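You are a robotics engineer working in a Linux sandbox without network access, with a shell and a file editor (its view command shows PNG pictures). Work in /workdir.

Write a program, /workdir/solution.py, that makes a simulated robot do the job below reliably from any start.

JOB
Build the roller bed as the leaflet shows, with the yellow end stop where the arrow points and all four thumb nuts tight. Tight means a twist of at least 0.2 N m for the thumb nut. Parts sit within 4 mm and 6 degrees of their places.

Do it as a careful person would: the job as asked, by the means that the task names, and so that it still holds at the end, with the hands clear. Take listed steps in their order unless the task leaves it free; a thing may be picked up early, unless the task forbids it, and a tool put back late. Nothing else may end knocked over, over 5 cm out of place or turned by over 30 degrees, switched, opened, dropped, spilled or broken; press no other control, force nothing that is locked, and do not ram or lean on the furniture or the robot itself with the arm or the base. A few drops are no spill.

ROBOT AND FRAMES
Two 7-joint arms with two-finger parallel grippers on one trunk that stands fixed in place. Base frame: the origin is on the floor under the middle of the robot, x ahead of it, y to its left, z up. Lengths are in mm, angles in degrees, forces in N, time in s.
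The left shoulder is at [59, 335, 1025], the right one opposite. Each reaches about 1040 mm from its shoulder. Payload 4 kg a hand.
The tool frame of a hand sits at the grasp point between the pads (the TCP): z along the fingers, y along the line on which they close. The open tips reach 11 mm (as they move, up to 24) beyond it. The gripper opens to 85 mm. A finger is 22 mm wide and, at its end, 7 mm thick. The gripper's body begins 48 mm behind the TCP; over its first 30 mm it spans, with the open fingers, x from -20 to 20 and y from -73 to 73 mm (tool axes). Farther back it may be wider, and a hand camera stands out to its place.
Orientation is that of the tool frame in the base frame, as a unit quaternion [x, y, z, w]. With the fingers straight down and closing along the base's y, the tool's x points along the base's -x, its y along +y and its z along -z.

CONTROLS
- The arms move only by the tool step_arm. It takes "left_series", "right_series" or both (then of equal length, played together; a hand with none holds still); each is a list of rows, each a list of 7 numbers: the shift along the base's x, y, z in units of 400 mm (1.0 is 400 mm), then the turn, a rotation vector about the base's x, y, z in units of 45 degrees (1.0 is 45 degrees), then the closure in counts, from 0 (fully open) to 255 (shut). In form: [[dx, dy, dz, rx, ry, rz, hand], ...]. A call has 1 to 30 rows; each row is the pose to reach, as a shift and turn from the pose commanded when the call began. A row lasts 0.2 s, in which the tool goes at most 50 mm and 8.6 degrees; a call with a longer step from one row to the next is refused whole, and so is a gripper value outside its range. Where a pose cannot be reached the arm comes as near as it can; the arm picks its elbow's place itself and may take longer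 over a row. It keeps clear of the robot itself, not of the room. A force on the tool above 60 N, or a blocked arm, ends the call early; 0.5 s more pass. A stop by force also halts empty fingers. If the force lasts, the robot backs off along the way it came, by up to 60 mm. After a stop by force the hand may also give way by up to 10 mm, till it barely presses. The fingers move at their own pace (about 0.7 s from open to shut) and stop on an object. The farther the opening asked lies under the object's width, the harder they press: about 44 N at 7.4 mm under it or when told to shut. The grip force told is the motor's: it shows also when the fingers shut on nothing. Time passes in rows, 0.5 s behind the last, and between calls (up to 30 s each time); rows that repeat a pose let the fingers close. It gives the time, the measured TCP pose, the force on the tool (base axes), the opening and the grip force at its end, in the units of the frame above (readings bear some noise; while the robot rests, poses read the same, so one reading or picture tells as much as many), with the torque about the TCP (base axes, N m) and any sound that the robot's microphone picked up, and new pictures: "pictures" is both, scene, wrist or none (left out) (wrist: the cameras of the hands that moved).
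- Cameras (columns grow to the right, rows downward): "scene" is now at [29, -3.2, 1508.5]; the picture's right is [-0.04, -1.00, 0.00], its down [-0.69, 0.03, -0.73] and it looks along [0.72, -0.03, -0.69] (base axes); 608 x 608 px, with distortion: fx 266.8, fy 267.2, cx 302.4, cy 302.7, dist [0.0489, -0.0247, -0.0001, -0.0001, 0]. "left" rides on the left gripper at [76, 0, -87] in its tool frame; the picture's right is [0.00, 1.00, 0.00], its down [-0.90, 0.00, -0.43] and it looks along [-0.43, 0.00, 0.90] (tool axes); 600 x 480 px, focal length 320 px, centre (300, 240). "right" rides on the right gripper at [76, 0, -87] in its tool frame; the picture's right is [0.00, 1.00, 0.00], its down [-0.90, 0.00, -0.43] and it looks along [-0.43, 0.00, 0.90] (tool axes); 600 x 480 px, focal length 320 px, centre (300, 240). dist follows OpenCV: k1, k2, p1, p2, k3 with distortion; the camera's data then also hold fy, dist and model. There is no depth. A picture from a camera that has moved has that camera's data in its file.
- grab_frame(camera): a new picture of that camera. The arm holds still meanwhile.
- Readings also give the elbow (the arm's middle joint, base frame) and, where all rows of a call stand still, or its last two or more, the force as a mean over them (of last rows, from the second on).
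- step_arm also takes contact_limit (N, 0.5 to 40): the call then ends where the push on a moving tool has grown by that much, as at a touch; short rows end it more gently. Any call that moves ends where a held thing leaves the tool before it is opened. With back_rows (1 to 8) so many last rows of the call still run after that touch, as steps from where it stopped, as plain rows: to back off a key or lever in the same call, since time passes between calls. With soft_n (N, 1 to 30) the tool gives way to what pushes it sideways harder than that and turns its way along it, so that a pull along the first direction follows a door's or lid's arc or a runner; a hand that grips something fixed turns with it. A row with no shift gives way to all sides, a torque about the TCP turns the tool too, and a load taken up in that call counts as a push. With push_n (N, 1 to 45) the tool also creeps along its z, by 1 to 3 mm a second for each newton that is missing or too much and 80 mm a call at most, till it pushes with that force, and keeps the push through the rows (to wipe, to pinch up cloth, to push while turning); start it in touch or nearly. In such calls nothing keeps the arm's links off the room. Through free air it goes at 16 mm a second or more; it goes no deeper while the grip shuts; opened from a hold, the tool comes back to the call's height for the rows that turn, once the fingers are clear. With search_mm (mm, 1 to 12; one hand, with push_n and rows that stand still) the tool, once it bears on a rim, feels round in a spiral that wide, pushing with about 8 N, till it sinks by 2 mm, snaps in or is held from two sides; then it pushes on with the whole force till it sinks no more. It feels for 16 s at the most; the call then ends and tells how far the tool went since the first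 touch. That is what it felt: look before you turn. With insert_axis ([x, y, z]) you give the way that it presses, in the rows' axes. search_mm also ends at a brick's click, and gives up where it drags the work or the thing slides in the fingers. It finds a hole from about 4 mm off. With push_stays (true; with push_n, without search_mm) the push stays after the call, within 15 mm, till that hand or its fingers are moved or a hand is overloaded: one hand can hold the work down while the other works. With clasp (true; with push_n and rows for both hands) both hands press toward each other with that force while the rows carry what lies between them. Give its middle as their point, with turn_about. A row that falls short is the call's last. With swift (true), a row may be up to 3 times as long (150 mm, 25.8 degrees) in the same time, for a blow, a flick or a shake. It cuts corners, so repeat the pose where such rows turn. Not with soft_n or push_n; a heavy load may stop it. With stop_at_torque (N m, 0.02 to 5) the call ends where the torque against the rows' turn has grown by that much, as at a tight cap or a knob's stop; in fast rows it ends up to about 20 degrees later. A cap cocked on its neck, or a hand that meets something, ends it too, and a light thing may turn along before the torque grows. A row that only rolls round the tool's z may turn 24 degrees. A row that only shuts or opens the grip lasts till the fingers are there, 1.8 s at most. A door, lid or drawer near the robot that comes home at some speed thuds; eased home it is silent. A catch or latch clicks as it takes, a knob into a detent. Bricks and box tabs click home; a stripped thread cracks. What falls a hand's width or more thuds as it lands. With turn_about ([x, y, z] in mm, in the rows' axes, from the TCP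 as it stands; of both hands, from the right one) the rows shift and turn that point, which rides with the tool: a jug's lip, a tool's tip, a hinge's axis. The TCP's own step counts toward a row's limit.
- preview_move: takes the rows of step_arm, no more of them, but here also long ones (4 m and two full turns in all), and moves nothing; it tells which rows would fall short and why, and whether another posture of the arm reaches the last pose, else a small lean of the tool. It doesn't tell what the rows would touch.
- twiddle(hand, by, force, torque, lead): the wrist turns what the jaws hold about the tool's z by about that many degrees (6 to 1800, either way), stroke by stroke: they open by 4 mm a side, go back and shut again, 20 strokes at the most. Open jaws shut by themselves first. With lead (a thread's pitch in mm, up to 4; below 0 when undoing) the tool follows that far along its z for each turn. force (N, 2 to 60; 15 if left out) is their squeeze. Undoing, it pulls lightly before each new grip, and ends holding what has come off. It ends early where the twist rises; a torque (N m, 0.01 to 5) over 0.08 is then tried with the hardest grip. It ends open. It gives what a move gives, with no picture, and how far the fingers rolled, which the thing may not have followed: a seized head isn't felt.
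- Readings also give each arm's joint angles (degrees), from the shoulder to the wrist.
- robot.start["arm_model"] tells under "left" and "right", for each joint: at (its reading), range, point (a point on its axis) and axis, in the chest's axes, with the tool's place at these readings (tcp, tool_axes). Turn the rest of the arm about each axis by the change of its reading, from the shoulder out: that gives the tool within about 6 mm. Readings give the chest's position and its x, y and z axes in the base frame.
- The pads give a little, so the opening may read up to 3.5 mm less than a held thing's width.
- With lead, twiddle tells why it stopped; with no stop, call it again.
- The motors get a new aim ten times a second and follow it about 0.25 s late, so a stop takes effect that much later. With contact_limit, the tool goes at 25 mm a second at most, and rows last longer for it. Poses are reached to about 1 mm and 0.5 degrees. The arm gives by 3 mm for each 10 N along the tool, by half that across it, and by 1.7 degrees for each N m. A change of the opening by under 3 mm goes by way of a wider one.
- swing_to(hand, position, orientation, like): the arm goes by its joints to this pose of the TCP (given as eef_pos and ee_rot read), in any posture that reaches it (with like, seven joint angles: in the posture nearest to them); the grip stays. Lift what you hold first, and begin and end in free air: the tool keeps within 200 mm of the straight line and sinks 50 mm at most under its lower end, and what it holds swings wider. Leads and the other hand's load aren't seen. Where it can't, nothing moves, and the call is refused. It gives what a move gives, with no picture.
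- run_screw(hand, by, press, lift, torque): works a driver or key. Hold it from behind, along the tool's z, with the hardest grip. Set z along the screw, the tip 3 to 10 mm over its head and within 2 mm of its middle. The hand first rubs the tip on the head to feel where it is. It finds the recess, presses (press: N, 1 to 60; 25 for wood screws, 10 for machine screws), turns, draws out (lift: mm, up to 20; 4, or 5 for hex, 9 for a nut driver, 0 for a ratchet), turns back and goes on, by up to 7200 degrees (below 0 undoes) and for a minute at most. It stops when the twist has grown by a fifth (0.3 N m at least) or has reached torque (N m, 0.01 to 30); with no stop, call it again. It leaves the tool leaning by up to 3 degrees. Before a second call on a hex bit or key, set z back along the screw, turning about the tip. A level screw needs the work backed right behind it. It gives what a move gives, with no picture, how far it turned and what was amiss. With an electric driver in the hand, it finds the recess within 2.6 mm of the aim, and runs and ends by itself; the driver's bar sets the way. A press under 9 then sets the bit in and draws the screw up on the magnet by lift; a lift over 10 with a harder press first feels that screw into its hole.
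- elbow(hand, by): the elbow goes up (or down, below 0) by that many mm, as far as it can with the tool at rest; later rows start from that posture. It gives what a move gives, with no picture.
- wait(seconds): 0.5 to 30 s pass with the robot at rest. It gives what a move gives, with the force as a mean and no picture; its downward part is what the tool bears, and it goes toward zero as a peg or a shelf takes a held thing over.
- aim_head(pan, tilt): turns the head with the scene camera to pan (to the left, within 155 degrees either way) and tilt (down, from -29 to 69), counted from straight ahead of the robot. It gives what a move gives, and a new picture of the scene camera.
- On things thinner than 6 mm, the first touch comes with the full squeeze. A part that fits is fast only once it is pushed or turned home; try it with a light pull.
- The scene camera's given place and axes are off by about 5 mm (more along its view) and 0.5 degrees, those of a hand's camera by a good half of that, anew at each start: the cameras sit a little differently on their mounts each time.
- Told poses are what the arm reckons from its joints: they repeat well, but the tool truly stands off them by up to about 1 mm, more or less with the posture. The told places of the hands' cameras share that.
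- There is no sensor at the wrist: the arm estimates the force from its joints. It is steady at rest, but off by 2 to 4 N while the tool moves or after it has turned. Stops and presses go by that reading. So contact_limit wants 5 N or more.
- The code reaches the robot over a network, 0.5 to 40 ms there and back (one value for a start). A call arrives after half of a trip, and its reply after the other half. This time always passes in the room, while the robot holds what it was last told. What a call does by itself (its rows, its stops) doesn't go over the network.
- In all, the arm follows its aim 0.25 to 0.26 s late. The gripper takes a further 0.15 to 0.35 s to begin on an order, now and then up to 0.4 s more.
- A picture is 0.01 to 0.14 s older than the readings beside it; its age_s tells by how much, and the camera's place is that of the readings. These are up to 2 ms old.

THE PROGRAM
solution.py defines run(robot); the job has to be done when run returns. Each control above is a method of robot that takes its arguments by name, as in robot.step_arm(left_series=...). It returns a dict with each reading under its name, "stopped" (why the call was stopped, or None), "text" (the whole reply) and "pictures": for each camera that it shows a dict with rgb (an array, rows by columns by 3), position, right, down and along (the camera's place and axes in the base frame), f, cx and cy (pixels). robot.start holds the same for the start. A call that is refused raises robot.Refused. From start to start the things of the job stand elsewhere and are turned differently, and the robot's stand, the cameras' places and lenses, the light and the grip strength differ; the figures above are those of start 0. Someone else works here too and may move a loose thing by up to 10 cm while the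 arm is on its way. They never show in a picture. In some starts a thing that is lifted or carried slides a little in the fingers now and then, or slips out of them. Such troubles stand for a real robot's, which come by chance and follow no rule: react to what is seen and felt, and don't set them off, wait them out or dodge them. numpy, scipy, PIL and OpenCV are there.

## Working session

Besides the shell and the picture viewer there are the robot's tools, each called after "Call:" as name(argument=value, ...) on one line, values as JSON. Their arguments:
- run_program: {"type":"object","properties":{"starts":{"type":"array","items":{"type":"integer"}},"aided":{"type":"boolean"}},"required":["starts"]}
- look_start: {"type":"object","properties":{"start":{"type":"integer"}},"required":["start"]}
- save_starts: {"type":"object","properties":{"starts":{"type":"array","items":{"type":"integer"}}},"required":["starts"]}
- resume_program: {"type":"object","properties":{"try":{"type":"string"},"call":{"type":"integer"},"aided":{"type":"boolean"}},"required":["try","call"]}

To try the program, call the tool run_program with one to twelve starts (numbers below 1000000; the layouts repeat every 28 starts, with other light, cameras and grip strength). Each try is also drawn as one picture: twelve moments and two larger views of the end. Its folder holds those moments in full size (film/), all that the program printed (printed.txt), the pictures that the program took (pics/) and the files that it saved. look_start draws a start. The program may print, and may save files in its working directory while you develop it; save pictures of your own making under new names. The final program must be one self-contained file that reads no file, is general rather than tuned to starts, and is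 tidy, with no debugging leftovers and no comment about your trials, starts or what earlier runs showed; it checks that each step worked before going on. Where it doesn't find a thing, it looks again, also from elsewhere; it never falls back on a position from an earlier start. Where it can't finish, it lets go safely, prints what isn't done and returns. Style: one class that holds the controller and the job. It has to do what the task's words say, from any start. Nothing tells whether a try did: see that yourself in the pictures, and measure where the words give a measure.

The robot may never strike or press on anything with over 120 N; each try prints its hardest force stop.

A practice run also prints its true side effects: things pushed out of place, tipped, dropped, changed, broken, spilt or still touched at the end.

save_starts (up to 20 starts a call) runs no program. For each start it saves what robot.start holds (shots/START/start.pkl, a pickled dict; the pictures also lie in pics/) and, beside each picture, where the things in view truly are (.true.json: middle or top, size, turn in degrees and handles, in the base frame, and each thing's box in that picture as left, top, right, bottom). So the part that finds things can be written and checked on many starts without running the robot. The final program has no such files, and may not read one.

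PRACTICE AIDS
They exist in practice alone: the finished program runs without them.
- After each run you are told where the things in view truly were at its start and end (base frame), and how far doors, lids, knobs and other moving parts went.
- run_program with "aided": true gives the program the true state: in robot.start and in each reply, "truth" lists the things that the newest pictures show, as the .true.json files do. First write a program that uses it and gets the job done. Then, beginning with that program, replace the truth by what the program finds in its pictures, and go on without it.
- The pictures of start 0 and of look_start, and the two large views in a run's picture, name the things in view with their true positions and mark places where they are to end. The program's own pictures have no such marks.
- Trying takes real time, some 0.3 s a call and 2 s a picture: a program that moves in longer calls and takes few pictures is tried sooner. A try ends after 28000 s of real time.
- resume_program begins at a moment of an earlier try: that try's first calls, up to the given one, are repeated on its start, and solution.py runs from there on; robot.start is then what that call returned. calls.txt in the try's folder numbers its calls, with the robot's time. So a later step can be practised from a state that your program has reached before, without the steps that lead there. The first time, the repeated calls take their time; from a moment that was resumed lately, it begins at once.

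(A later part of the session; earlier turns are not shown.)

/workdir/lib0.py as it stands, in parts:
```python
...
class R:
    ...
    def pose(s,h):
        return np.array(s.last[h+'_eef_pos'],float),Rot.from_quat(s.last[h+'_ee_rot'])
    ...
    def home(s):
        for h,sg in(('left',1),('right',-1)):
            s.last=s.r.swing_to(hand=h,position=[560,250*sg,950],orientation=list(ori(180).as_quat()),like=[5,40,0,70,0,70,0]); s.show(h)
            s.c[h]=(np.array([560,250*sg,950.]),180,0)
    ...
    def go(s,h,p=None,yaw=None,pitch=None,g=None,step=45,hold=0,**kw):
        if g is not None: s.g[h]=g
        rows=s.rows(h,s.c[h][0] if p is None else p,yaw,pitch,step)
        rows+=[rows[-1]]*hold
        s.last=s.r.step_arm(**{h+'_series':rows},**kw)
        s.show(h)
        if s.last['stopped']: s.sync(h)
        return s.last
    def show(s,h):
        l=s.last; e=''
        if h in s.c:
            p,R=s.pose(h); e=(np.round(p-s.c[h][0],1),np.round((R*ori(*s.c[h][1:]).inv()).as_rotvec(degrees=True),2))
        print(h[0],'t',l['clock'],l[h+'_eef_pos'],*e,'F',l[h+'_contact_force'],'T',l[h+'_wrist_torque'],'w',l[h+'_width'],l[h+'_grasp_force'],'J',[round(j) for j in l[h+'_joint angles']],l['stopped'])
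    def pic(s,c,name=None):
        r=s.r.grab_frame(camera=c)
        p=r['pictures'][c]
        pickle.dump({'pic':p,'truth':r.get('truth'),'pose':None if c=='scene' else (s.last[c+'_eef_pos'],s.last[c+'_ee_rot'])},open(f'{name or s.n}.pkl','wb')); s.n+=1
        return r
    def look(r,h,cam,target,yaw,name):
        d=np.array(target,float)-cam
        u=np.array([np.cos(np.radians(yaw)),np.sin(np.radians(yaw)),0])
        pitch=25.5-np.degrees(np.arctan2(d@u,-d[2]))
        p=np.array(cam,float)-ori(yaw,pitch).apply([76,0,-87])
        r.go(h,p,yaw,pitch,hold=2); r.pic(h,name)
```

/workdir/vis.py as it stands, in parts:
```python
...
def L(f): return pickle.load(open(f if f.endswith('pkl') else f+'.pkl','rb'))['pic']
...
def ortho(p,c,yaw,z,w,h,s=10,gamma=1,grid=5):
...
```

View /workdir/pics/a.png

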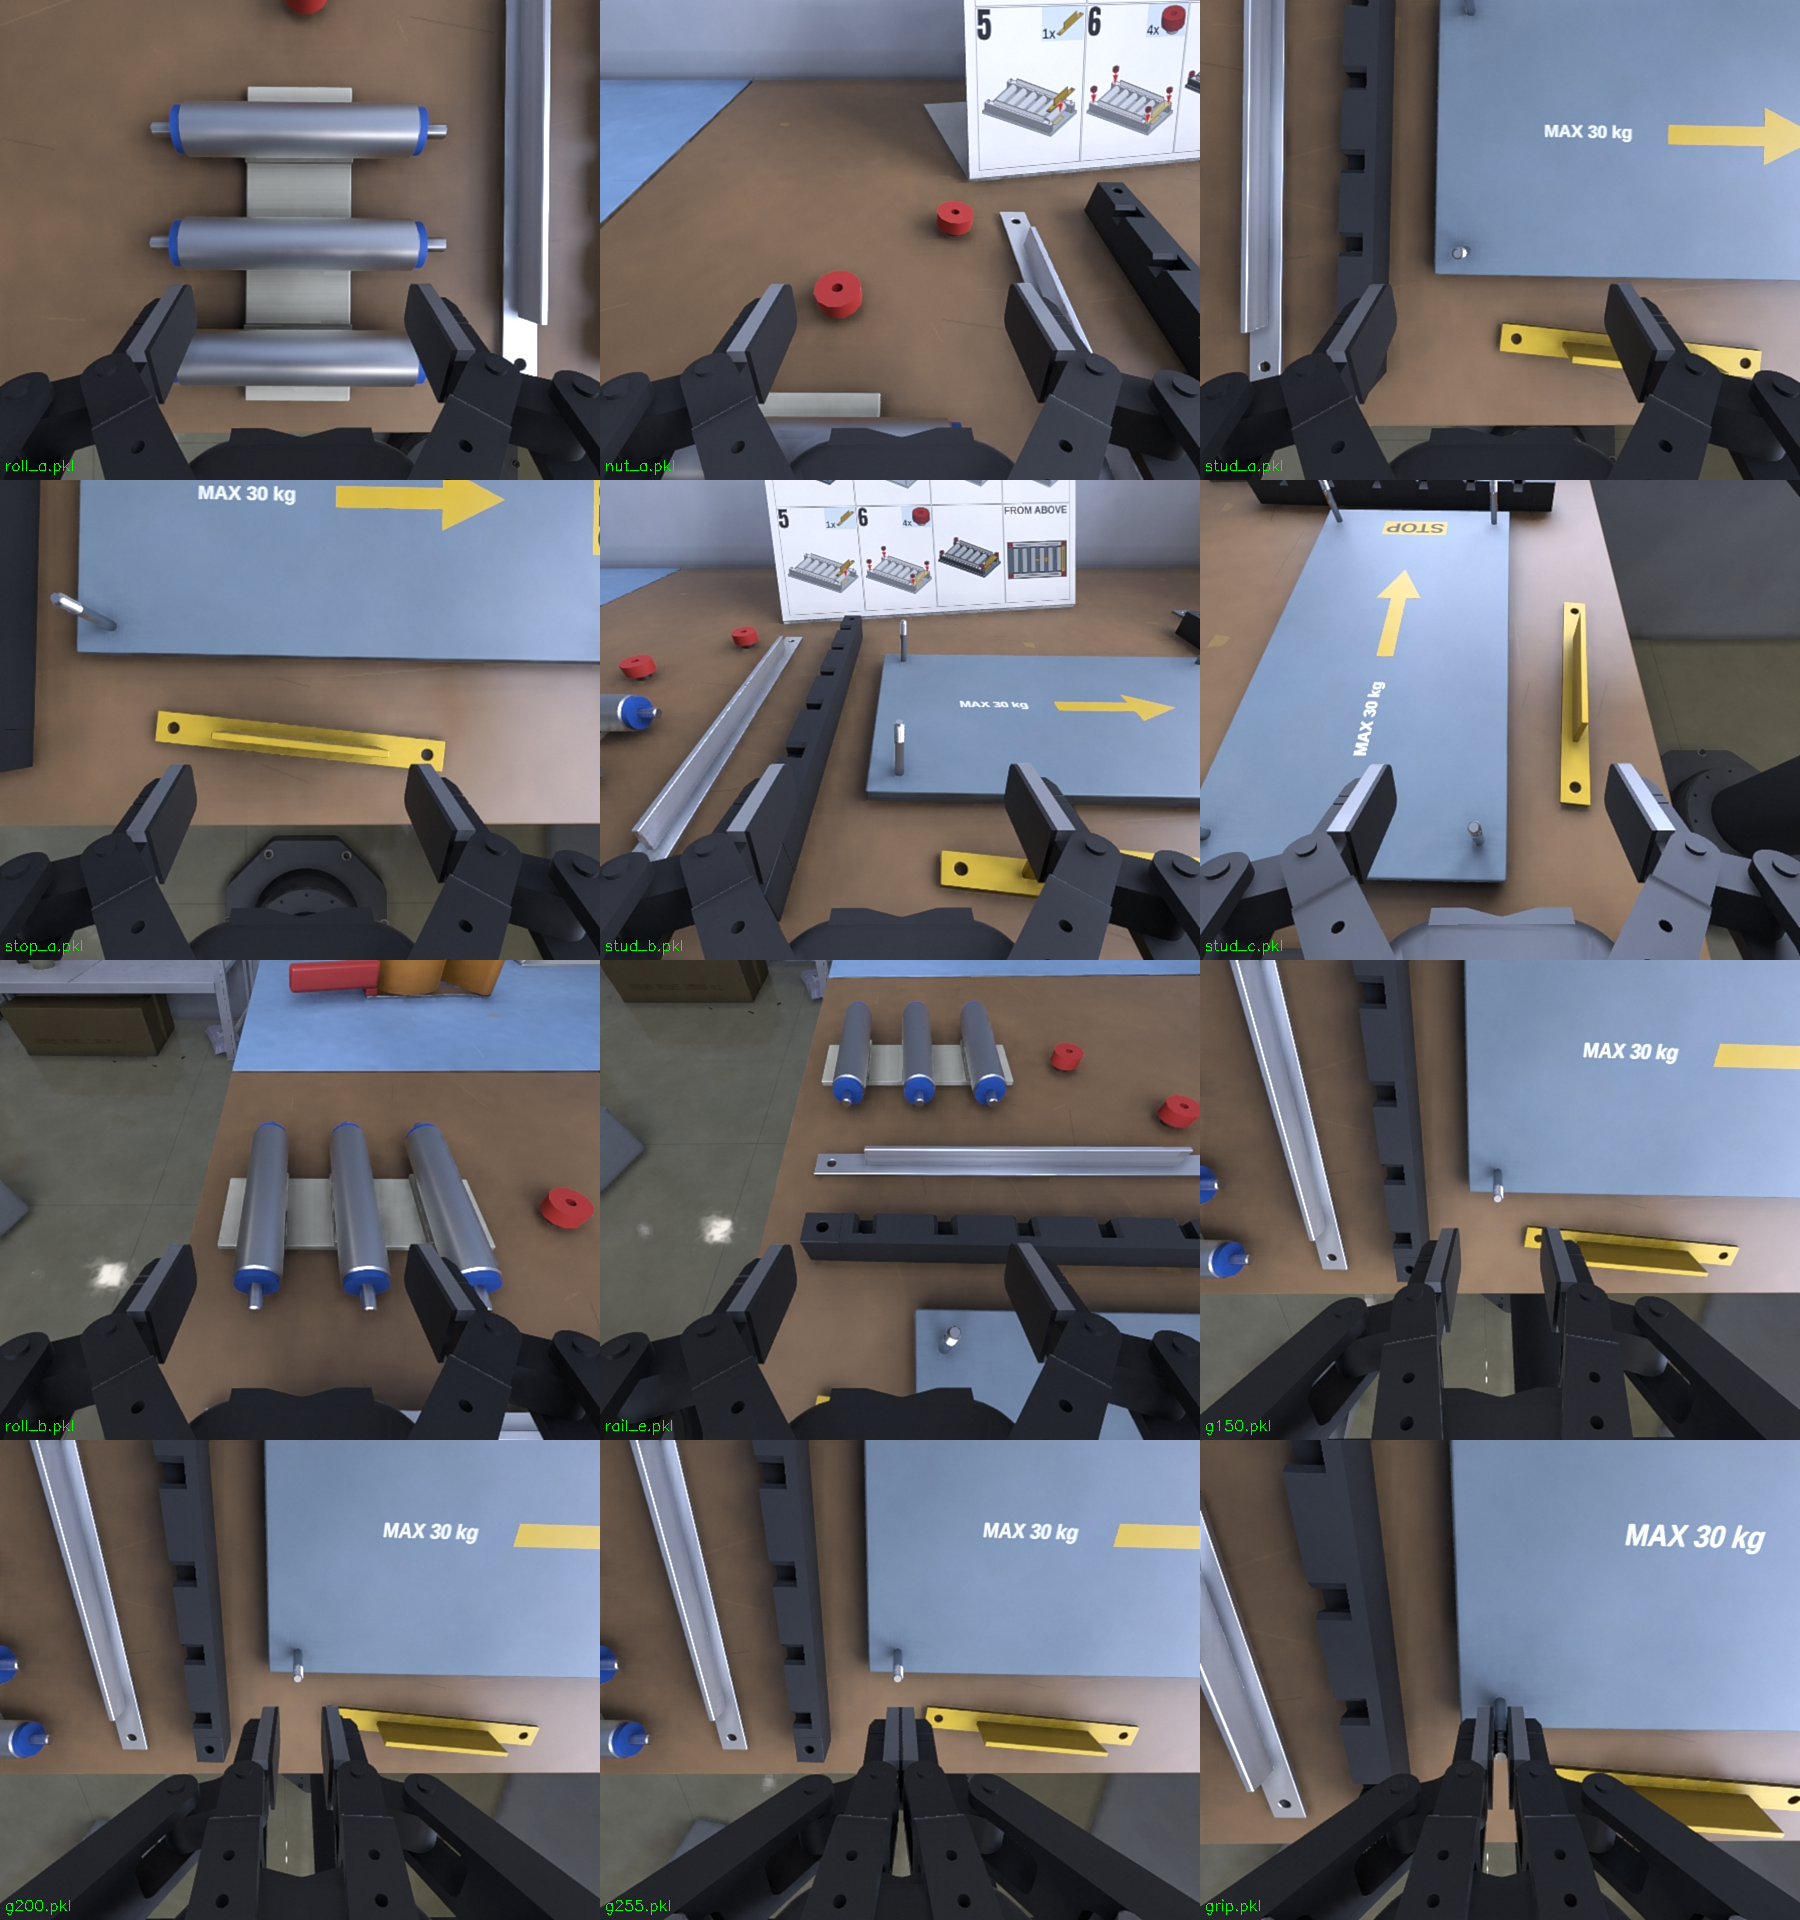

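```bash
cd /workdir; python3 -c "
from vis import *
A='runs/005_start0/';B='runs/006_start0/'
ba=L(A+'base_a');sa=L(B+'stop_a');ra=L(B+'roll_a');sb=L(B+'stud_b');na=L(B+'nut_a');sc=L(B+'stud_c');rb=L(B+'roll_b');re=L(B+'rail_e')
def crop(p,x0,y0,w,h,s): return cv2.resize((255*(p['rgb'][y0:y0+h,x0:x0+w,::-1]/255.)**.7).astype(np.uint8),None,fx=s,fy=s,interpolation=cv2.INTER_CUBIC)
r1=ortho(ba,(684,-26),-91,748,340,100,5,1,10)
r2=ortho(sa,(546,15),-96,743,170,30,10,1,5)
r3=ortho(ra,(607,381),-91,759,170,36,10,1,5)
r4=np.hstack([crop(sb,260,220,85,120,4),crop(sb,0,140,170,120,4),crop(sc,340,220,85,120,4),crop(rb,330,270,85,120,4)])
cv2.imwrite('pics/a.png',np.vstack([r1,r2,r3,r4]))
"
```

```text
(no output)
```

View /workdir/pics/a.png

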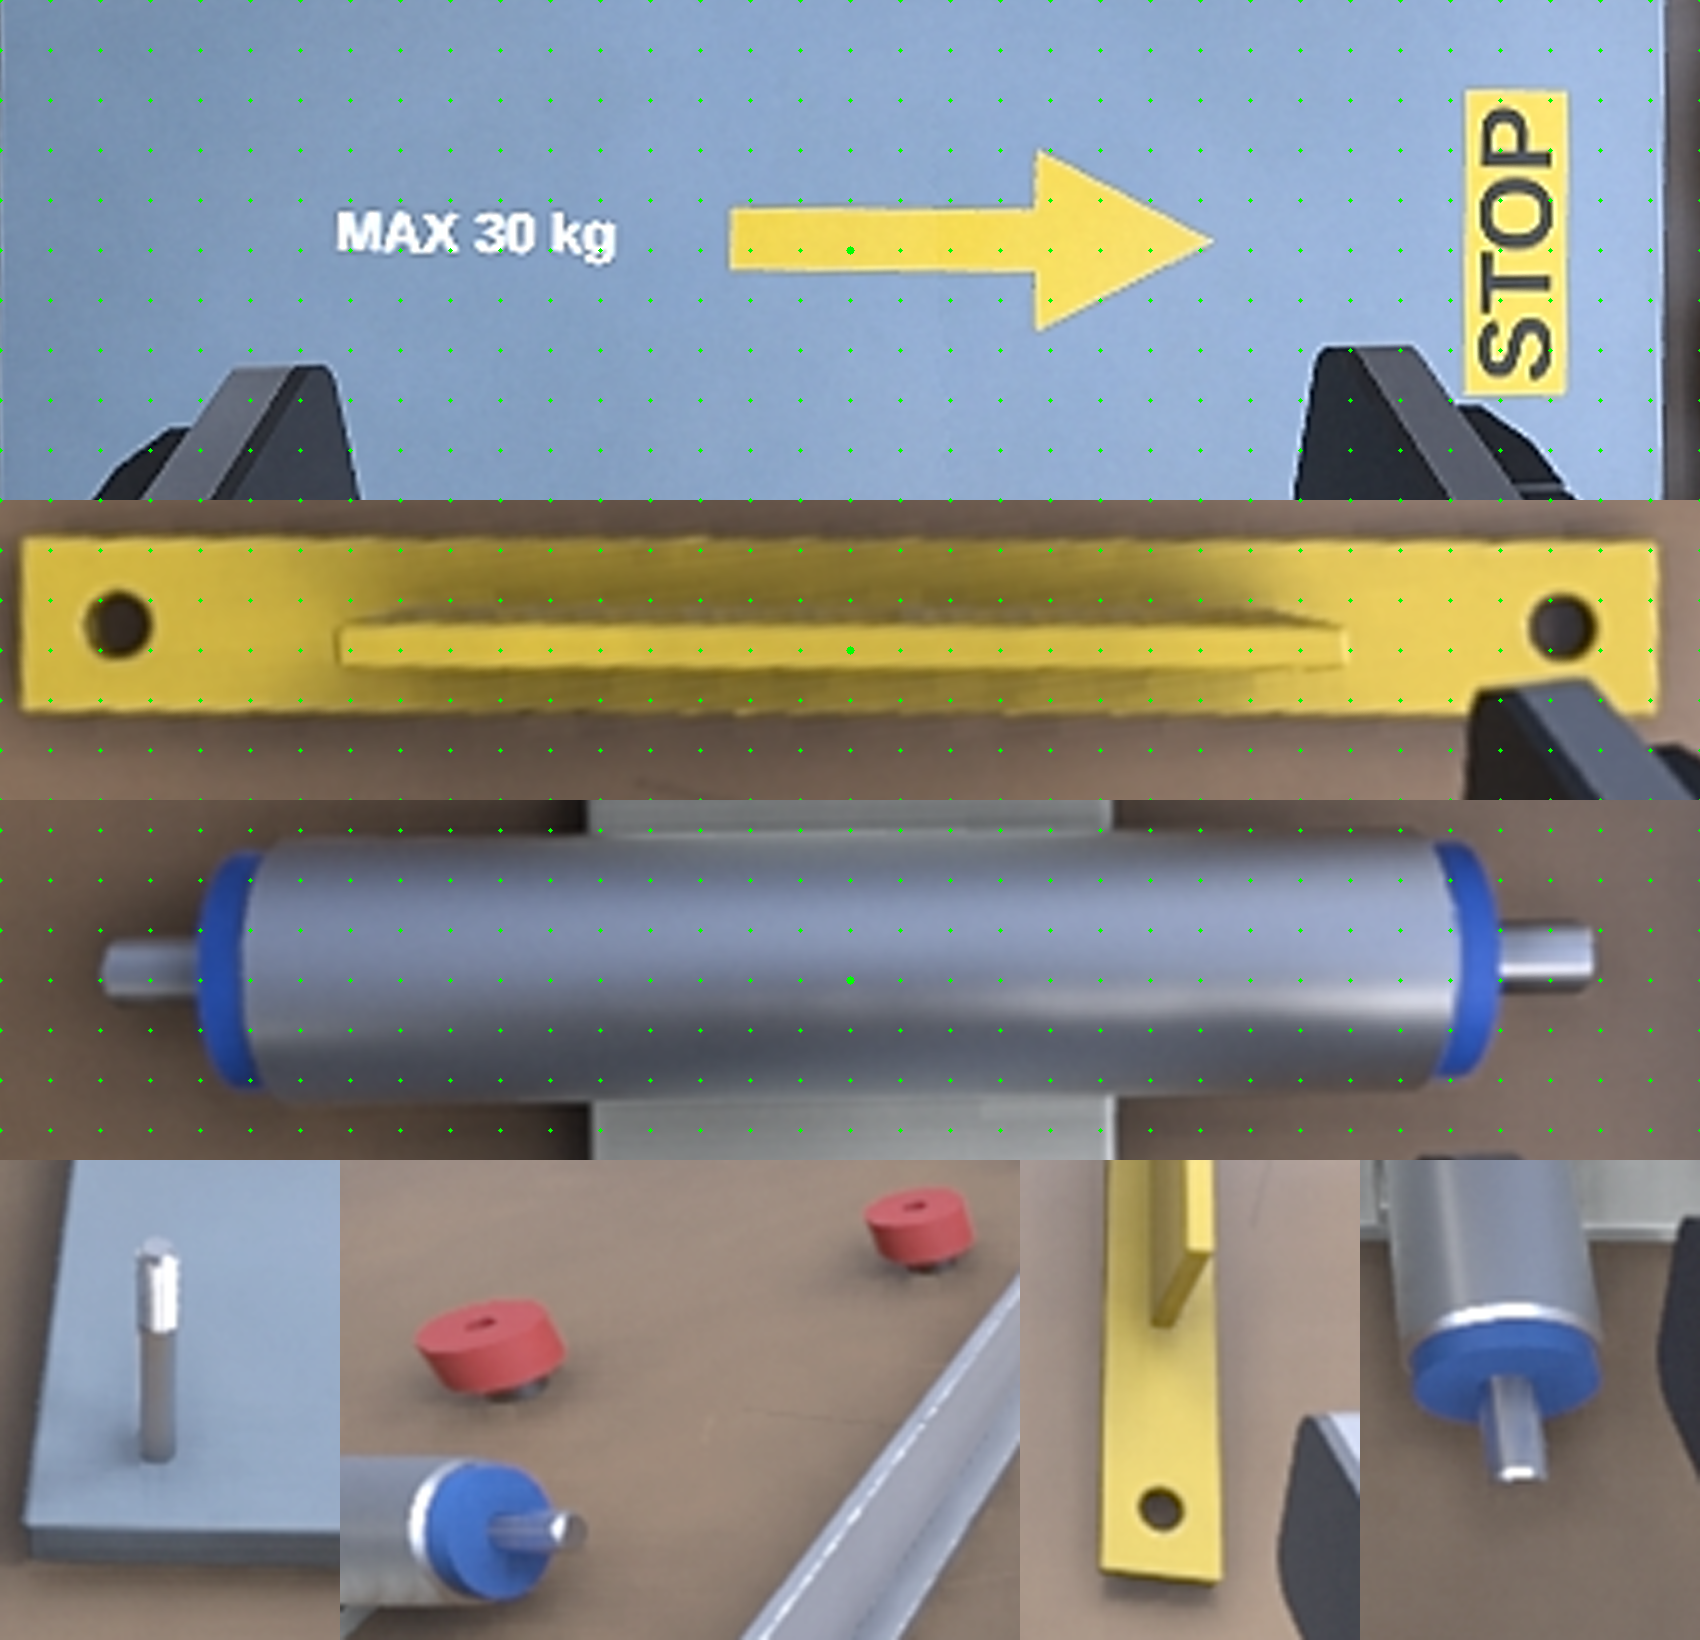

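```bash
cd /workdir; cat > meas.py <<'E'
from vis import *
from scipy.spatial.transform import Rotation as Rot
from scipy.ndimage import map_coordinates
import glob
D=dict(pl=165,pw=90,pt=8,sx=145,sy=75,sz=57,sr=3,stop_r=2,a0=-24,a1=36,a2=72,aw=6,ah=18,l0=122,l1=142,lw=30,
 rl=157,rw=10,rh=28,rhole=3.5,rx=145,np=48,nw=7,nd=4,ew=10,
 kl=157,kw=10,kt=3,kf=120,kft=1.5,kh=22,khole=3.6,kx=145,
 el=85,ew2=9,et=3,ef=45,eft=2,eh=32,ehole=3.6,ex=75,
 oz=18.5,orr=13.5,ob=60,oc=63,ocr=12.5,oa=77,oar=3,nr=13.2,nh=18,nb=6,nhole=3.25)
def seg(a,b,n):
    a=np.array(a,float);b=np.array(b,float);t=(np.arange(n)+.5)/n*.9+.05
    return np.hstack([a+t[:,None]*(b-a),np.tile((b-a)/np.linalg.norm(b-a),(n,1))])
def poly(p,z,n): return np.vstack([seg([*p[i],z],[*p[(i+1)%len(p)],z],n[i%len(n)]) for i in range(len(p))])
def rect(x0,x1,y0,y1,z,n): return poly([(x0,y0),(x1,y0),(x1,y1),(x0,y1)],z,n)
def circ(c,r,n,ax=2):
    a=np.arange(n)*2*np.pi/n;i,j=[k for k in range(3) if k!=ax];o=np.zeros((n,6));o[:,:3]=c
    o[:,i]+=r*np.cos(a);o[:,j]+=r*np.sin(a);o[:,3+i]=-np.sin(a);o[:,3+j]=np.cos(a);return o
def rod(c,r,lo,hi,ax,eye,n):
    e=eye-np.array(c,float);e[ax]=0;d=np.linalg.norm(e);e/=d;a=np.eye(3)[ax];s=np.cross(a,e);k=r/d;o=[]
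    for sg in(1,-1):
        q=np.array(c,float)+r*(k*e+sg*np.sqrt(1-k*k)*s);o.append(seg(q+a*lo,q+a*hi,n))
    return np.vstack(o)
def model(kind,d,eye):
    g=type('g',(),d)
    if kind=='base':
        E=[rect(-g.pl,g.pl,-g.pw,g.pw,g.pt,(40,24)),poly([(g.a0,-g.aw),(g.a1,-g.aw),(g.a1,-g.ah),(g.a2,0),(g.a1,g.ah),(g.a1,g.aw),(g.a0,g.aw)],g.pt,(12,4,10,10,4,12,5)),rect(g.l0,g.l1,-g.lw,g.lw,g.pt,(5,12))]
        for i in(1,-1):
            for j in(1,-1):
                E+=[rod([i*g.sx,j*g.sy,0],g.sr,10,54,2,eye,8),circ([i*g.sx,j*g.sy,g.sz],g.stop_r,8)]
        B=[]
    if kind=='rail':
        E=[rect(-g.rl,g.rl,-g.rw,g.rw,g.rh,(50,6)),rect(-g.rl,g.rl,-g.rw,g.rw,0.01,(30,4))]+[circ([i*g.rx,0,g.rh],g.rhole,10) for i in(1,-1)]
        for k in range(6):
            x=(k-2.5)*g.np;E+=[seg([x-g.nw,g.rw,g.rh],[x-g.nw,-g.nd,g.rh],4),seg([x+g.nw,g.rw,g.rh],[x+g.nw,-g.nd,g.rh],4),seg([x-g.nw,-g.nd,g.rh],[x+g.nw,-g.nd,g.rh],4)]
        for i in(1,-1):
            for j in(1,-1): E.append(seg([i*g.rl,j*g.rw,0],[i*g.rl,j*g.rw,g.rh],4))
        B=[((-g.rl,-g.rw,0),(g.rl,g.rw,g.rh))]
    if kind in('keeper','stop'):
        l,w,t,f,ft,h,ho,x=(g.kl,g.kw,g.kt,g.kf,g.kft,g.kh,g.khole,g.kx) if kind=='keeper' else (g.el,g.ew2,g.et,g.ef,g.eft,g.eh,g.ehole,g.ex)
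        E=[rect(-l,l,-w,w,t,(40,6)),rect(-f,f,-ft,ft,h,(30,2))]+[circ([i*x,0,t],ho,10) for i in(1,-1)]
        for i in(1,-1):
            for j in(1,-1): E.append(seg([i*f,j*ft,t],[i*f,j*ft,h],4))
        B=[((-l,-w,0),(l,w,t)),((-f,-ft,t),(f,ft,h))]
    if kind=='roller':
        c=[0,0,g.oz];E=[rod(c,g.orr,-57,57,0,eye,20)]
        for i in(1,-1):
            E+=[circ([i*g.ob,0,g.oz],g.ocr,24,0),circ([i*g.oc,0,g.oz],g.ocr,24,0),circ([i*g.oa,0,g.oz],g.oar,8,0),rod(c,g.oar,i*67,i*76,0,eye,4)]
        B=[]
    if kind=='nut':
        E=[circ([0,0,g.nh],g.nr,24),circ([0,0,g.nb],g.nr,24),circ([0,0,g.nh],g.nhole,10),rod([0,0,0],g.nr,7,17,2,eye,4)];B=[]
    return np.vstack(E),B
def cyls(kind,d):
    g=type('g',(),d)
    if kind=='roller': return [(0,[0,0,g.oz],g.ocr,-g.oc,g.oc),(0,[0,0,g.oz],g.orr,-g.ob+1,g.ob-1),(0,[0,0,g.oz],g.oar,-g.oa,g.oa)]
    if kind=='nut': return [(2,[0,0,0],g.nr,g.nb,g.nh)]
    if kind=='base': return [(2,[i*g.sx,j*g.sy,0],g.sr,g.pt,g.sz-1) for i in(1,-1) for j in(1,-1)]
    return []
def blocked(P,eye,B,C,eps=.15):
    d=eye-P;out=np.zeros(len(P),bool)
    with np.errstate(all='ignore'):
        for lo,hi in B:
            a=(np.array(lo)+eps-P)/d;b=(np.array(hi)-eps-P)/d
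            out|=np.maximum(np.minimum(a,b).max(1),0)<np.minimum(np.maximum(a,b).min(1),1)
        for ax,c,r,lo,hi in C:
            k=[i for i in range(3) if i!=ax];o=(P-c)[:,k];e=d[:,k];A=(e*e).sum(1);Bq=(o*e).sum(1);q=np.sqrt(Bq*Bq-A*((o*o).sum(1)-(r-eps)**2))
            a=(c[ax]+lo+eps-P[:,ax])/d[:,ax];b=(c[ax]+hi-eps-P[:,ax])/d[:,ax]
            out|=np.maximum(np.maximum((-Bq-q)/A,np.minimum(a,b)),0)<np.minimum((-Bq+q)/A,np.maximum(a,b))
    return out
parts=[['base',684,-26,-91],['rail',688,181,-1.5],['keeper',682,251,-1],['rail',701,-227,-3],['keeper',773,-280,1],['stop',546,15,-96],['roller',547,381,-91],['roller',607,381,-91],['roller',667,380,-91],['roller',568,-440,-74],['roller',626,-423,-74],['roller',683,-407,-74],['nut',821,299,0],['nut',750,376,0],['nut',826,-367,0],['nut',769,-368,0]]
files=[f'runs/004_start0/{i}.pkl' for i in (0,1,4,5,6,7)]+[f'runs/005_start0/{n}.pkl' for n in 'l0 r0 rail_a rail_b rail_c rail_d rrail_a rrail_b base_a'.split()]+[f'runs/006_start0/{n}.pkl' for n in 'roll_a nut_a stud_a stop_a stud_b stud_c roll_b rail_e'.split()]
files=files[6:]
V=[]
mask=np.full((480,600),255,np.uint8)
for s in(1,-1): cv2.fillPoly(mask,[np.array([[300+s*x,y] for x,y in[(98,278),(150,278),(200,330),(300,355),(300,480),(0,480),(0,420),(100,420),(120,400),(98,330)]])],0)
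for f in files:
    p=L(f);im=cv2.GaussianBlur((p['rgb']/255.).astype(np.float32)**.7,(0,0),.7)
    V.append(dict(p=p,im=im,R=np.array([p['right'],p['down'],p['along']]).T,t=p['position'],h=int(f.split('/')[-1] in('r0.pkl','rrail_a.pkl','rrail_b.pkl','base_a.pkl')),name=f))
keys=list(D);fixed={'pl','pw','rl','kl','el','oa','nh','kh','eh'}
free=[k for k in keys if k not in fixed]
x=np.concatenate([[0,0,-5,0,0,0,0],np.zeros(7),np.ravel([p[1:] for p in parts]),np.zeros(6*len(V)),[D[k] for k in free]]).astype(float)
x0=x.copy();x0[2]=0
sig=np.concatenate([[3,3,5,.4,.4,.4,.01]*2,[.5,.5,.5]*len(parts),[.4,.4,.4,.06,.06,.06]*len(V),np.full(len(free),3.)])
o1=14;o2=o1+3*len(parts);o3=o2+6*len(V)
def cam(x,vi):
    v=V[vi];c=x[7*v['h']:7*v['h']+7];e=x[o2+6*vi:o2+6*vi+6]
    return v['R']@Rot.from_rotvec(c[3:6]+e[3:],degrees=True).as_matrix(),v['t']+v['R']@(c[:3]+e[:3]),v['p']['f']*(1+c[6])
def ppose(x,pi):
    q=x[o1+3*pi:o1+3*pi+3];a=np.radians(q[2]);return np.array([[np.cos(a),-np.sin(a),0],[np.sin(a),np.cos(a),0],[0,0,1]]),np.array([q[0],q[1],740])
def dims(x): return {**D,**dict(zip(free,x[o3:]))}
def pj(x,vi,pi,full=False):
    R,t,f=cam(x,vi);Rp,tp=ppose(x,pi);eye=Rp.T@(t-tp);d=dims(x)
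    E,B=model(parts[pi][0],d,eye);W=E[:,:3]@Rp.T+tp;C=(W-t)@R;uv=C[:,:2]/C[:,2:]*f+[299.5,239.5]
    if not full: return uv
    C2=C+E[:,3:]@Rp.T@R*.1;T=C2[:,:2]/C2[:,2:]*f+[299.5,239.5]-uv;T/=np.linalg.norm(T,axis=1)[:,None]+1e-12
    ok=(C[:,2]>10)&(uv>6).all(1)&(uv<[593,473]).all(1)&(C[:,2]<330)
    ok[ok]=mask[uv[ok,1].astype(int),uv[ok,0].astype(int)]>0
    if ok.any():
      for k in range(len(parts)):
        Rk,tk=ppose(x,k);ek=Rk.T@(t-tk);ok&=~blocked((W-tk)@Rk,ek,model(parts[k][0],d,ek)[1],cyls(parts[k][0],d))
    return uv,T,ok
def match(im,uv,T,r):
    N=T[:,::-1]*[1,-1];s=np.arange(-r-1,r+1.01,.5)
    q=(uv[:,None,None]+s[None,:,None,None]*N[:,None,None]+np.array([-1,0,1.])[None,None,:,None]*T[:,None,None]).astype(np.float32)
    pr=cv2.remap(im,q[...,0].reshape(len(uv),-1),q[...,1].reshape(len(uv),-1),cv2.INTER_LINEAR).reshape(len(uv),len(s),3,3).mean(2)
    g=np.linalg.norm(pr[:,2:]-pr[:,:-2],axis=2);s=s[1:-1];m=g[:,1:-1];pk=(m>=g[:,:-2])&(m>g[:,2:])
    k=(pk*np.sqrt(m)*np.exp(-.5*(s[1:-1]/(r*.7))**2)).argmax(1);i=np.arange(len(uv));a,b,c=g[i,k],g[i,k+1],g[i,k+2]
    off=s[k+1]+.25*(a-c)/np.minimum(a-2*b+c,-1e-9)
    return N,off,np.where(pk[i,k],np.clip(b/.05,0,1)*(b>.012),0)
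for it,r in enumerate([8,6,5,4,3,3,2,2,2,2]):
    H=np.diag(1/sig**2);
    if it<3: H[o3:,o3:]*=1e4
    gvec=H@(x0-x);res=[];draw={}
    for vi in range(len(V)):
        for pi in range(len(parts)):
            uv,T,ok=pj(x,vi,pi,True)
            if ok.sum()<5: continue
            N,off,w=match(V[vi]['im'],uv[ok],T[ok],r);w=w/(1+(off/(r*.2))**2)/(r*.25)**2/3;off=np.where(w>0,off,0)
            idx=list(range(7*V[vi]['h'],7*V[vi]['h']+7))+list(range(o1+3*pi,o1+3*pi+3))+list(range(o2+6*vi,o2+6*vi+6))+[o3+i for i,k in enumerate(free) if {'base':k[0] in'psal','rail':k[0]=='r' or k in('np','nw','nd'),'keeper':k[0]=='k','stop':k[0]=='e','roller':k[0]=='o','nut':k[0]=='n'}[parts[pi][0]]]
            J=np.zeros((ok.sum(),len(idx)))
            for a,j in enumerate(idx):
                y=x.copy();y[j]+=1e-3;J[:,a]=((pj(y,vi,pi)-uv)[ok]*N).sum(1)/1e-3
            H[np.ix_(idx,idx)]+=J.T@(J*w[:,None]);gvec[idx]+=J.T@(w*off);res+=list(off[w>0]);draw.setdefault(vi,[]).append((uv[ok],off,w))
    x+=np.linalg.solve(H,gvec);print(it,np.median(np.abs(res)),x[:14].round(3))
sd=np.sqrt(np.diag(np.linalg.inv(H)))
print({k:(round(float(v),2),round(float(s),2)) for k,v,s in zip(free,x[o3:],sd[o3:])})
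print(x[o1:o2].reshape(-1,3).round(2));print(x[o2:o3].reshape(-1,6).round(2))
for vi in draw:
    im=cv2.resize(V[vi]['p']['rgb'][:,:,::-1],None,fx=2,fy=2,interpolation=cv2.INTER_CUBIC)
    for uv,off,w in draw[vi]:
        for q,o,ww in zip(uv,off,w): cv2.circle(im,tuple(((q*2+.5)*16).astype(int)),16,(0,255,0) if ww>0 and abs(o)<.6 else (0,0,255),-1,cv2.LINE_AA,4)
    cv2.imwrite('pics/m_'+V[vi]['name'].split('/')[-1][:-4]+'.png',im)
E
time python3 meas.py
```

```text
0 2.2582281082868576 [ 4.000e-02  7.400e-02 -5.351e+00 -2.360e-01 -3.300e-02  8.800e-02
 -3.000e-03 -2.460e-01  9.900e-02 -4.240e-01 -2.520e-01  2.150e-01
  8.300e-02  2.000e-03]
1 1.2637755200266838 [-9.200e-02  7.610e-01 -5.952e+00 -2.020e-01 -1.500e-02  1.500e-01
 -3.000e-03 -3.230e-01  5.690e-01 -3.650e-01 -2.950e-01  3.570e-01
  1.050e-01  3.000e-03]
2 0.7121948152780533 [-1.500e-01  1.188e+00 -6.600e+00 -1.500e-01  1.100e-02  1.980e-01
 -1.000e-03  2.800e-02  1.201e+00 -3.040e-01 -2.080e-01  3.740e-01
  8.400e-02  3.000e-03]
3 0.5232037911191583 [-2.170e-01  1.536e+00 -7.042e+00 -6.200e-02  4.300e-02  2.160e-01
 -1.000e-03  4.670e-01  1.508e+00 -4.300e-02 -1.840e-01  3.450e-01
  6.800e-02  1.000e-03]
4 0.35474440455436707 [-2.570e-01  1.687e+00 -7.311e+00 -1.700e-02  5.800e-02  2.240e-01
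 -1.000e-03  7.630e-01  1.755e+00  1.630e-01 -1.480e-01  3.320e-01
  5.200e-02 -1.000e-03]
5 0.30563752353191376 [-2.930e-01  1.712e+00 -7.363e+00 -5.000e-03  6.100e-02  2.200e-01
 -1.000e-03  1.132e+00  1.807e+00  6.400e-01 -1.450e-01  3.190e-01
  4.400e-02 -3.000e-03]
6 0.2694287374615669 [-3.370e-01  1.703e+00 -7.418e+00 -3.000e-03  6.900e-02  2.140e-01
 -1.000e-03  1.495e+00  1.755e+00  1.060e+00 -1.590e-01  2.860e-01
  4.500e-02 -5.000e-03]
7 0.24097872525453568 [-3.590e-01  1.705e+00 -7.461e+00 -0.000e+00  7.300e-02  2.130e-01
 -1.000e-03  1.589e+00  1.750e+00  1.175e+00 -1.640e-01  2.890e-01
  4.600e-02 -6.000e-03]
8 0.22995097935199738 [-3.670e-01  1.714e+00 -7.486e+00  3.000e-03  7.500e-02  2.130e-01
 -1.000e-03  1.625e+00  1.734e+00  1.189e+00 -1.710e-01  2.950e-01
  4.400e-02 -6.000e-03]
9 0.22551229596138 [-3.710e-01  1.723e+00 -7.494e+00  5.000e-03  7.600e-02  2.130e-01
 -1.000e-03  1.622e+00  1.720e+00  1.210e+00 -1.760e-01  3.040e-01
  4.400e-02 -6.000e-03]
{'pt': (11.24, 0.1), 'sx': (145.27, 0.08), 'sy': (75.14, 0.06), 'sz': (56.51, 0.25), 'sr': (2.89, 0.04), 'stop_r': (2.12, 0.09), 'a0': (-20.29, 0.15), 'a1': (39.87, 0.16), 'a2': (75.06, 0.31), 'aw': (6.09, 0.06), 'ah': (18.14, 0.18), 'l0': (124.74, 0.12), 'l1': (144.88, 0.13), 'lw': (30.12, 0.13), 'rw': (10.06, 0.02), 'rh': (27.66, 0.08), 'rhole': (3.4, 0.07), 'rx': (145.17, 0.1), 'np': (48.07, 0.03), 'nw': (6.93, 0.03), 'nd': (3.86, 0.05), 'ew': (10.0, 3.0), 'kw': (10.08, 0.03), 'kt': (3.51, 0.09), 'kf': (117.91, 0.11), 'kft': (1.59, 0.03), 'khole': (3.45, 0.07), 'kx': (145.12, 0.12), 'ew2': (8.85, 0.04), 'et': (3.51, 0.14), 'ef': (44.87, 0.15), 'eft': (1.77, 0.04), 'ehole': (3.37, 0.06), 'ex': (75.03, 0.1), 'oz': (18.8, 0.1), 'orr': (14.0, 0.03), 'ob': (59.48, 0.07), 'oc': (63.57, 0.07), 'ocr': (12.58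, 0.04), 'oar': (2.91, 0.06), 'nr': (13.2, 0.05), 'nb': (6.91, 0.13), 'nhole': (3.05, 0.08)}
[[ 683.63  -25.99  -91.32]
 [ 688.39  181.09   -1.63]
 [ 681.74  251.2    -0.87]
 [ 700.67 -226.88   -2.84]
 [ 773.23 -280.67    0.89]
 [ 545.93   15.16  -96.29]
 [ 546.91  381.55  -90.53]
 [ 606.83  380.93  -90.58]
 [ 666.77  380.32  -90.59]
 [ 567.89 -440.21  -73.92]
 [ 625.75 -423.32  -73.65]
 [ 683.41 -407.55  -73.25]
 [ 820.9   299.     -0.  ]
 [ 750.31  376.51    0.  ]
 [ 826.08 -367.11    0.  ]
 [ 769.2  -368.35   -0.  ]]
[[ 0.17  0.06 -0.09  0.    0.07  0.08]
 [ 0.05  0.17  0.15 -0.02 -0.02  0.02]
 [-0.21 -0.06  0.12  0.01  0.   -0.01]
 [ 0.04  0.05 -0.14 -0.    0.01 -0.04]
 [ 0.26 -0.12  0.38  0.    0.03 -0.04]
 [-0.02  0.34 -0.22 -0.05 -0.04  0.01]
 [-0.02 -0.06 -0.03 -0.03  0.01 -0.05]
 [ 0.14 -0.08 -0.1   0.01  0.02  0.04]
 [-0.14  0.   -0.01  0.04 -0.   -0.01]
 [ 0.04 -0.21 -0.65  0.03  0.01 -0.01]
 [-0.42 -0.4  -0.15  0.04 -0.03 -0.02]
 [ 0.14  0.18  0.1   0.    0.06 -0.  ]
 [ 0.35  0.17  0.17 -0.    0.02 -0.01]
 [-0.16  0.01  0.06  0.03 -0.02 -0.06]
 [-0.18 -0.18 -0.68  0.05 -0.09  0.04]
 [ 0.21  0.11  0.41 -0.05  0.01  0.01]
 [-0.23  0.08  0.65 -0.07 -0.03  0.06]]
real	0m22.788s
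user	0m22.466s
sys	0m0.310s
```

```bash
cd /workdir; python3 -c "
import cv2,numpy as np
a=[cv2.imread(f'pics/m_{n}.png') for n in('stud_b','rail_d','base_a','roll_b')]
cv2.imwrite('pics/a.png',np.vstack([np.hstack([x[:760,:1000] for x in a[:2]]),np.hstack([a[2][:760,:1000],a[3][:760,200:]])]))"
```

```text
(no output)
```

View /workdir/pics/a.png

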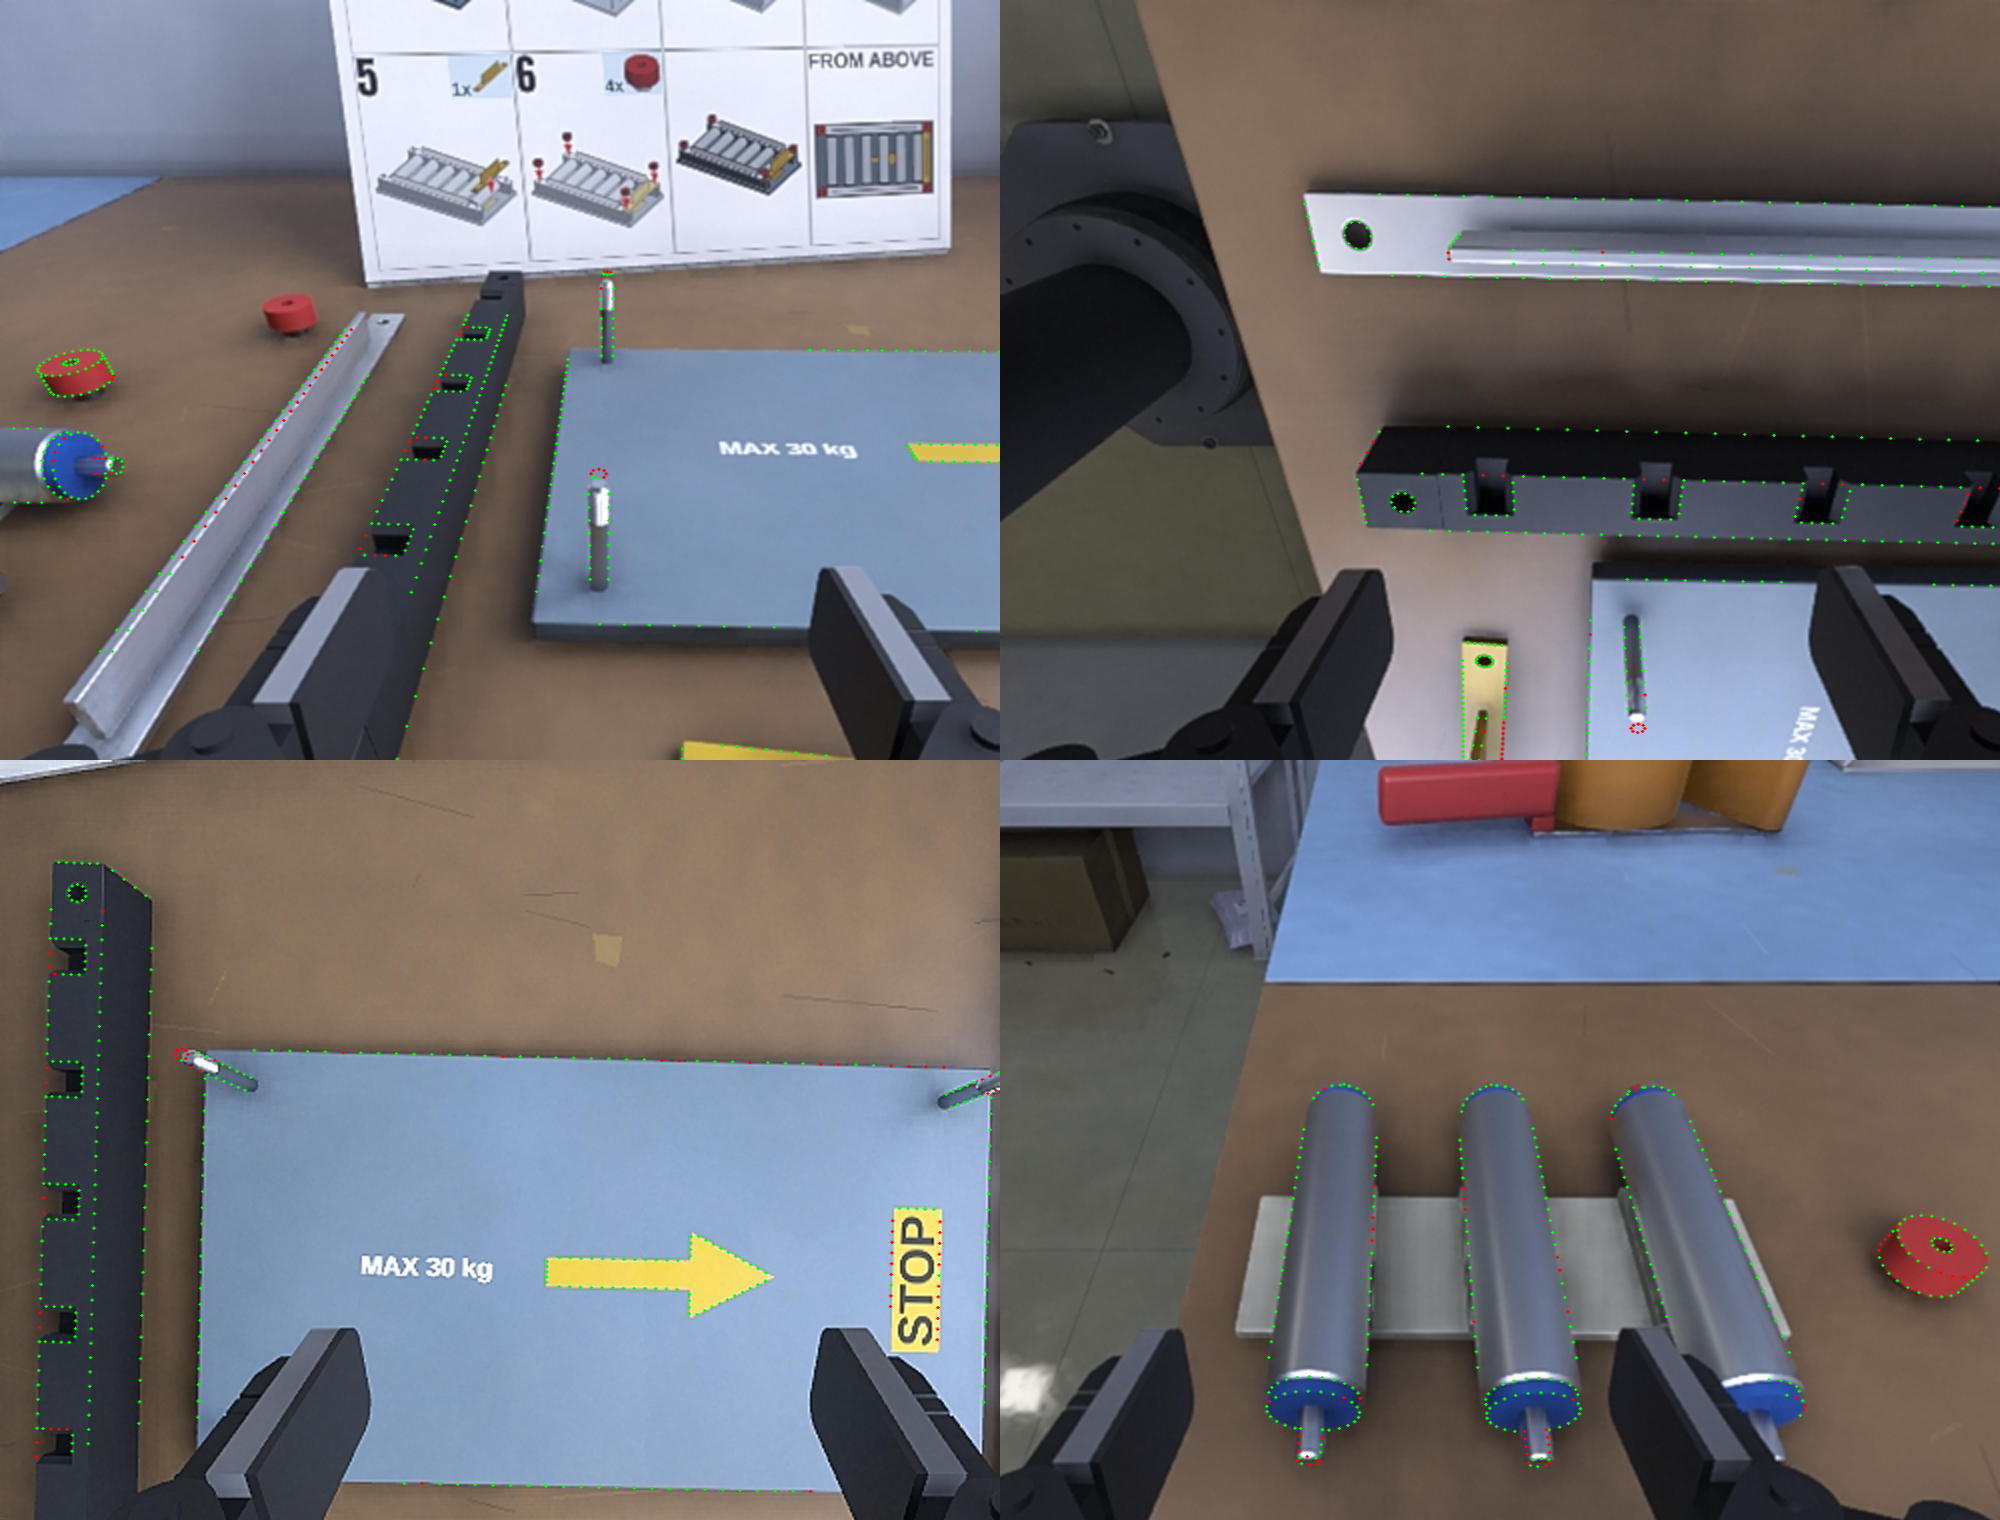

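```bash
cd /workdir; cat lib0.py > solution.py; cat >> solution.py <<'E'
def cnt(w): return float(np.clip(255*(85.3-w)/85.3*1.0,0,255))
def pick(r,h,x,y,z,yaw,lean,w,name):
    r.go(h,[x,y,z+70],yaw,lean,g=cnt(w))
    r.go(h,[x,y,z],step=20,hold=2)
    r.go(h,g=255,hold=1); r.pic(h,name+'_0')
    r.go(h,[x,y,z+75],step=15,hold=1); r.pic(h,name+'_1')
def place(r,h,x,y,z,yaw,top,w,name):
    r.go(h,[x,y,max(r.c[h][0][2],top+20)],yaw,step=30)
    r.go(h,[x,y,top+5],step=10,hold=3); r.pic(h,name+'_2')
    r.go(h,[x,y,top-5],step=2,hold=2); r.pic(h,name+'_3')
    r.go(h,[x,y,z],step=4,hold=2,contact_limit=15); r.pic(h,name+'_4')
    r.go(h,g=cnt(w),hold=1)
    r.go(h,[x,y,z+80],step=20,hold=1); r.pic(h,name+'_5')
def run(robot):
    r=R(robot); r.home()
    r.go('left',[500,400,950])
    pick(r,'right',545.9,15.2,775,263.7,0,25,'stop')
    r.go('right',[660,-60,850],268.7,step=30)
    r.go('right',[660,-60,785.5],step=10,hold=2)
    r.go('right',g=cnt(25),hold=1)
    r.go('right',[660,-60,860],step=20)
    a=np.radians(-91.32);u=np.array([np.cos(a),np.sin(a),0]);v=np.array([-u[1],u[0],0]);c=np.array([683.6,-26,0])
    S={'left':c-145*u-75*v,'right':c+145*u-75*v}
    for h in('right','left'):
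        r.go(h,S[h]+[0,0,860],180,0,g=cnt(25)); r.go(h,S[h]+[0,0,800],step=15,hold=2)
    for h in S: r.go(h,g=255,hold=1)
    rows={h+'_series':r.rows(h,r.c[h][0]+[-64,0,0],None,None,5,14) for h in S}
    for k in rows: rows[k]+=[rows[k][-1]]*3
    r.last=robot.step_arm(**rows); r.show('left'); r.show('right')
    c=c+[(r.pose('left')[0][0]+r.pose('right')[0][0])/2-(S['left'][0]+S['right'][0])/2,0,0]; print(c)
    for h in S: r.go(h,g=cnt(25),hold=1)
    for h in S: r.go(h,r.c[h][0]+[0,0,100],step=25,hold=1); r.pic(h,'drag_'+h)
    r.go('right',[500,-400,950])
    r.look('left',[620,60,1020],[620,60,750],180,'b1')
    r.look('left',[620,60,1020],[620,0,750],90,'b2')
    r.look('left',[620,20,1000],[620,20,750],230,'b3')
    r.go('left',[600,181,900],180,0)
    pick(r,'left',688.4,181.1,772,178.37,10,40,'rail')
E
```

```text
(no output)
```

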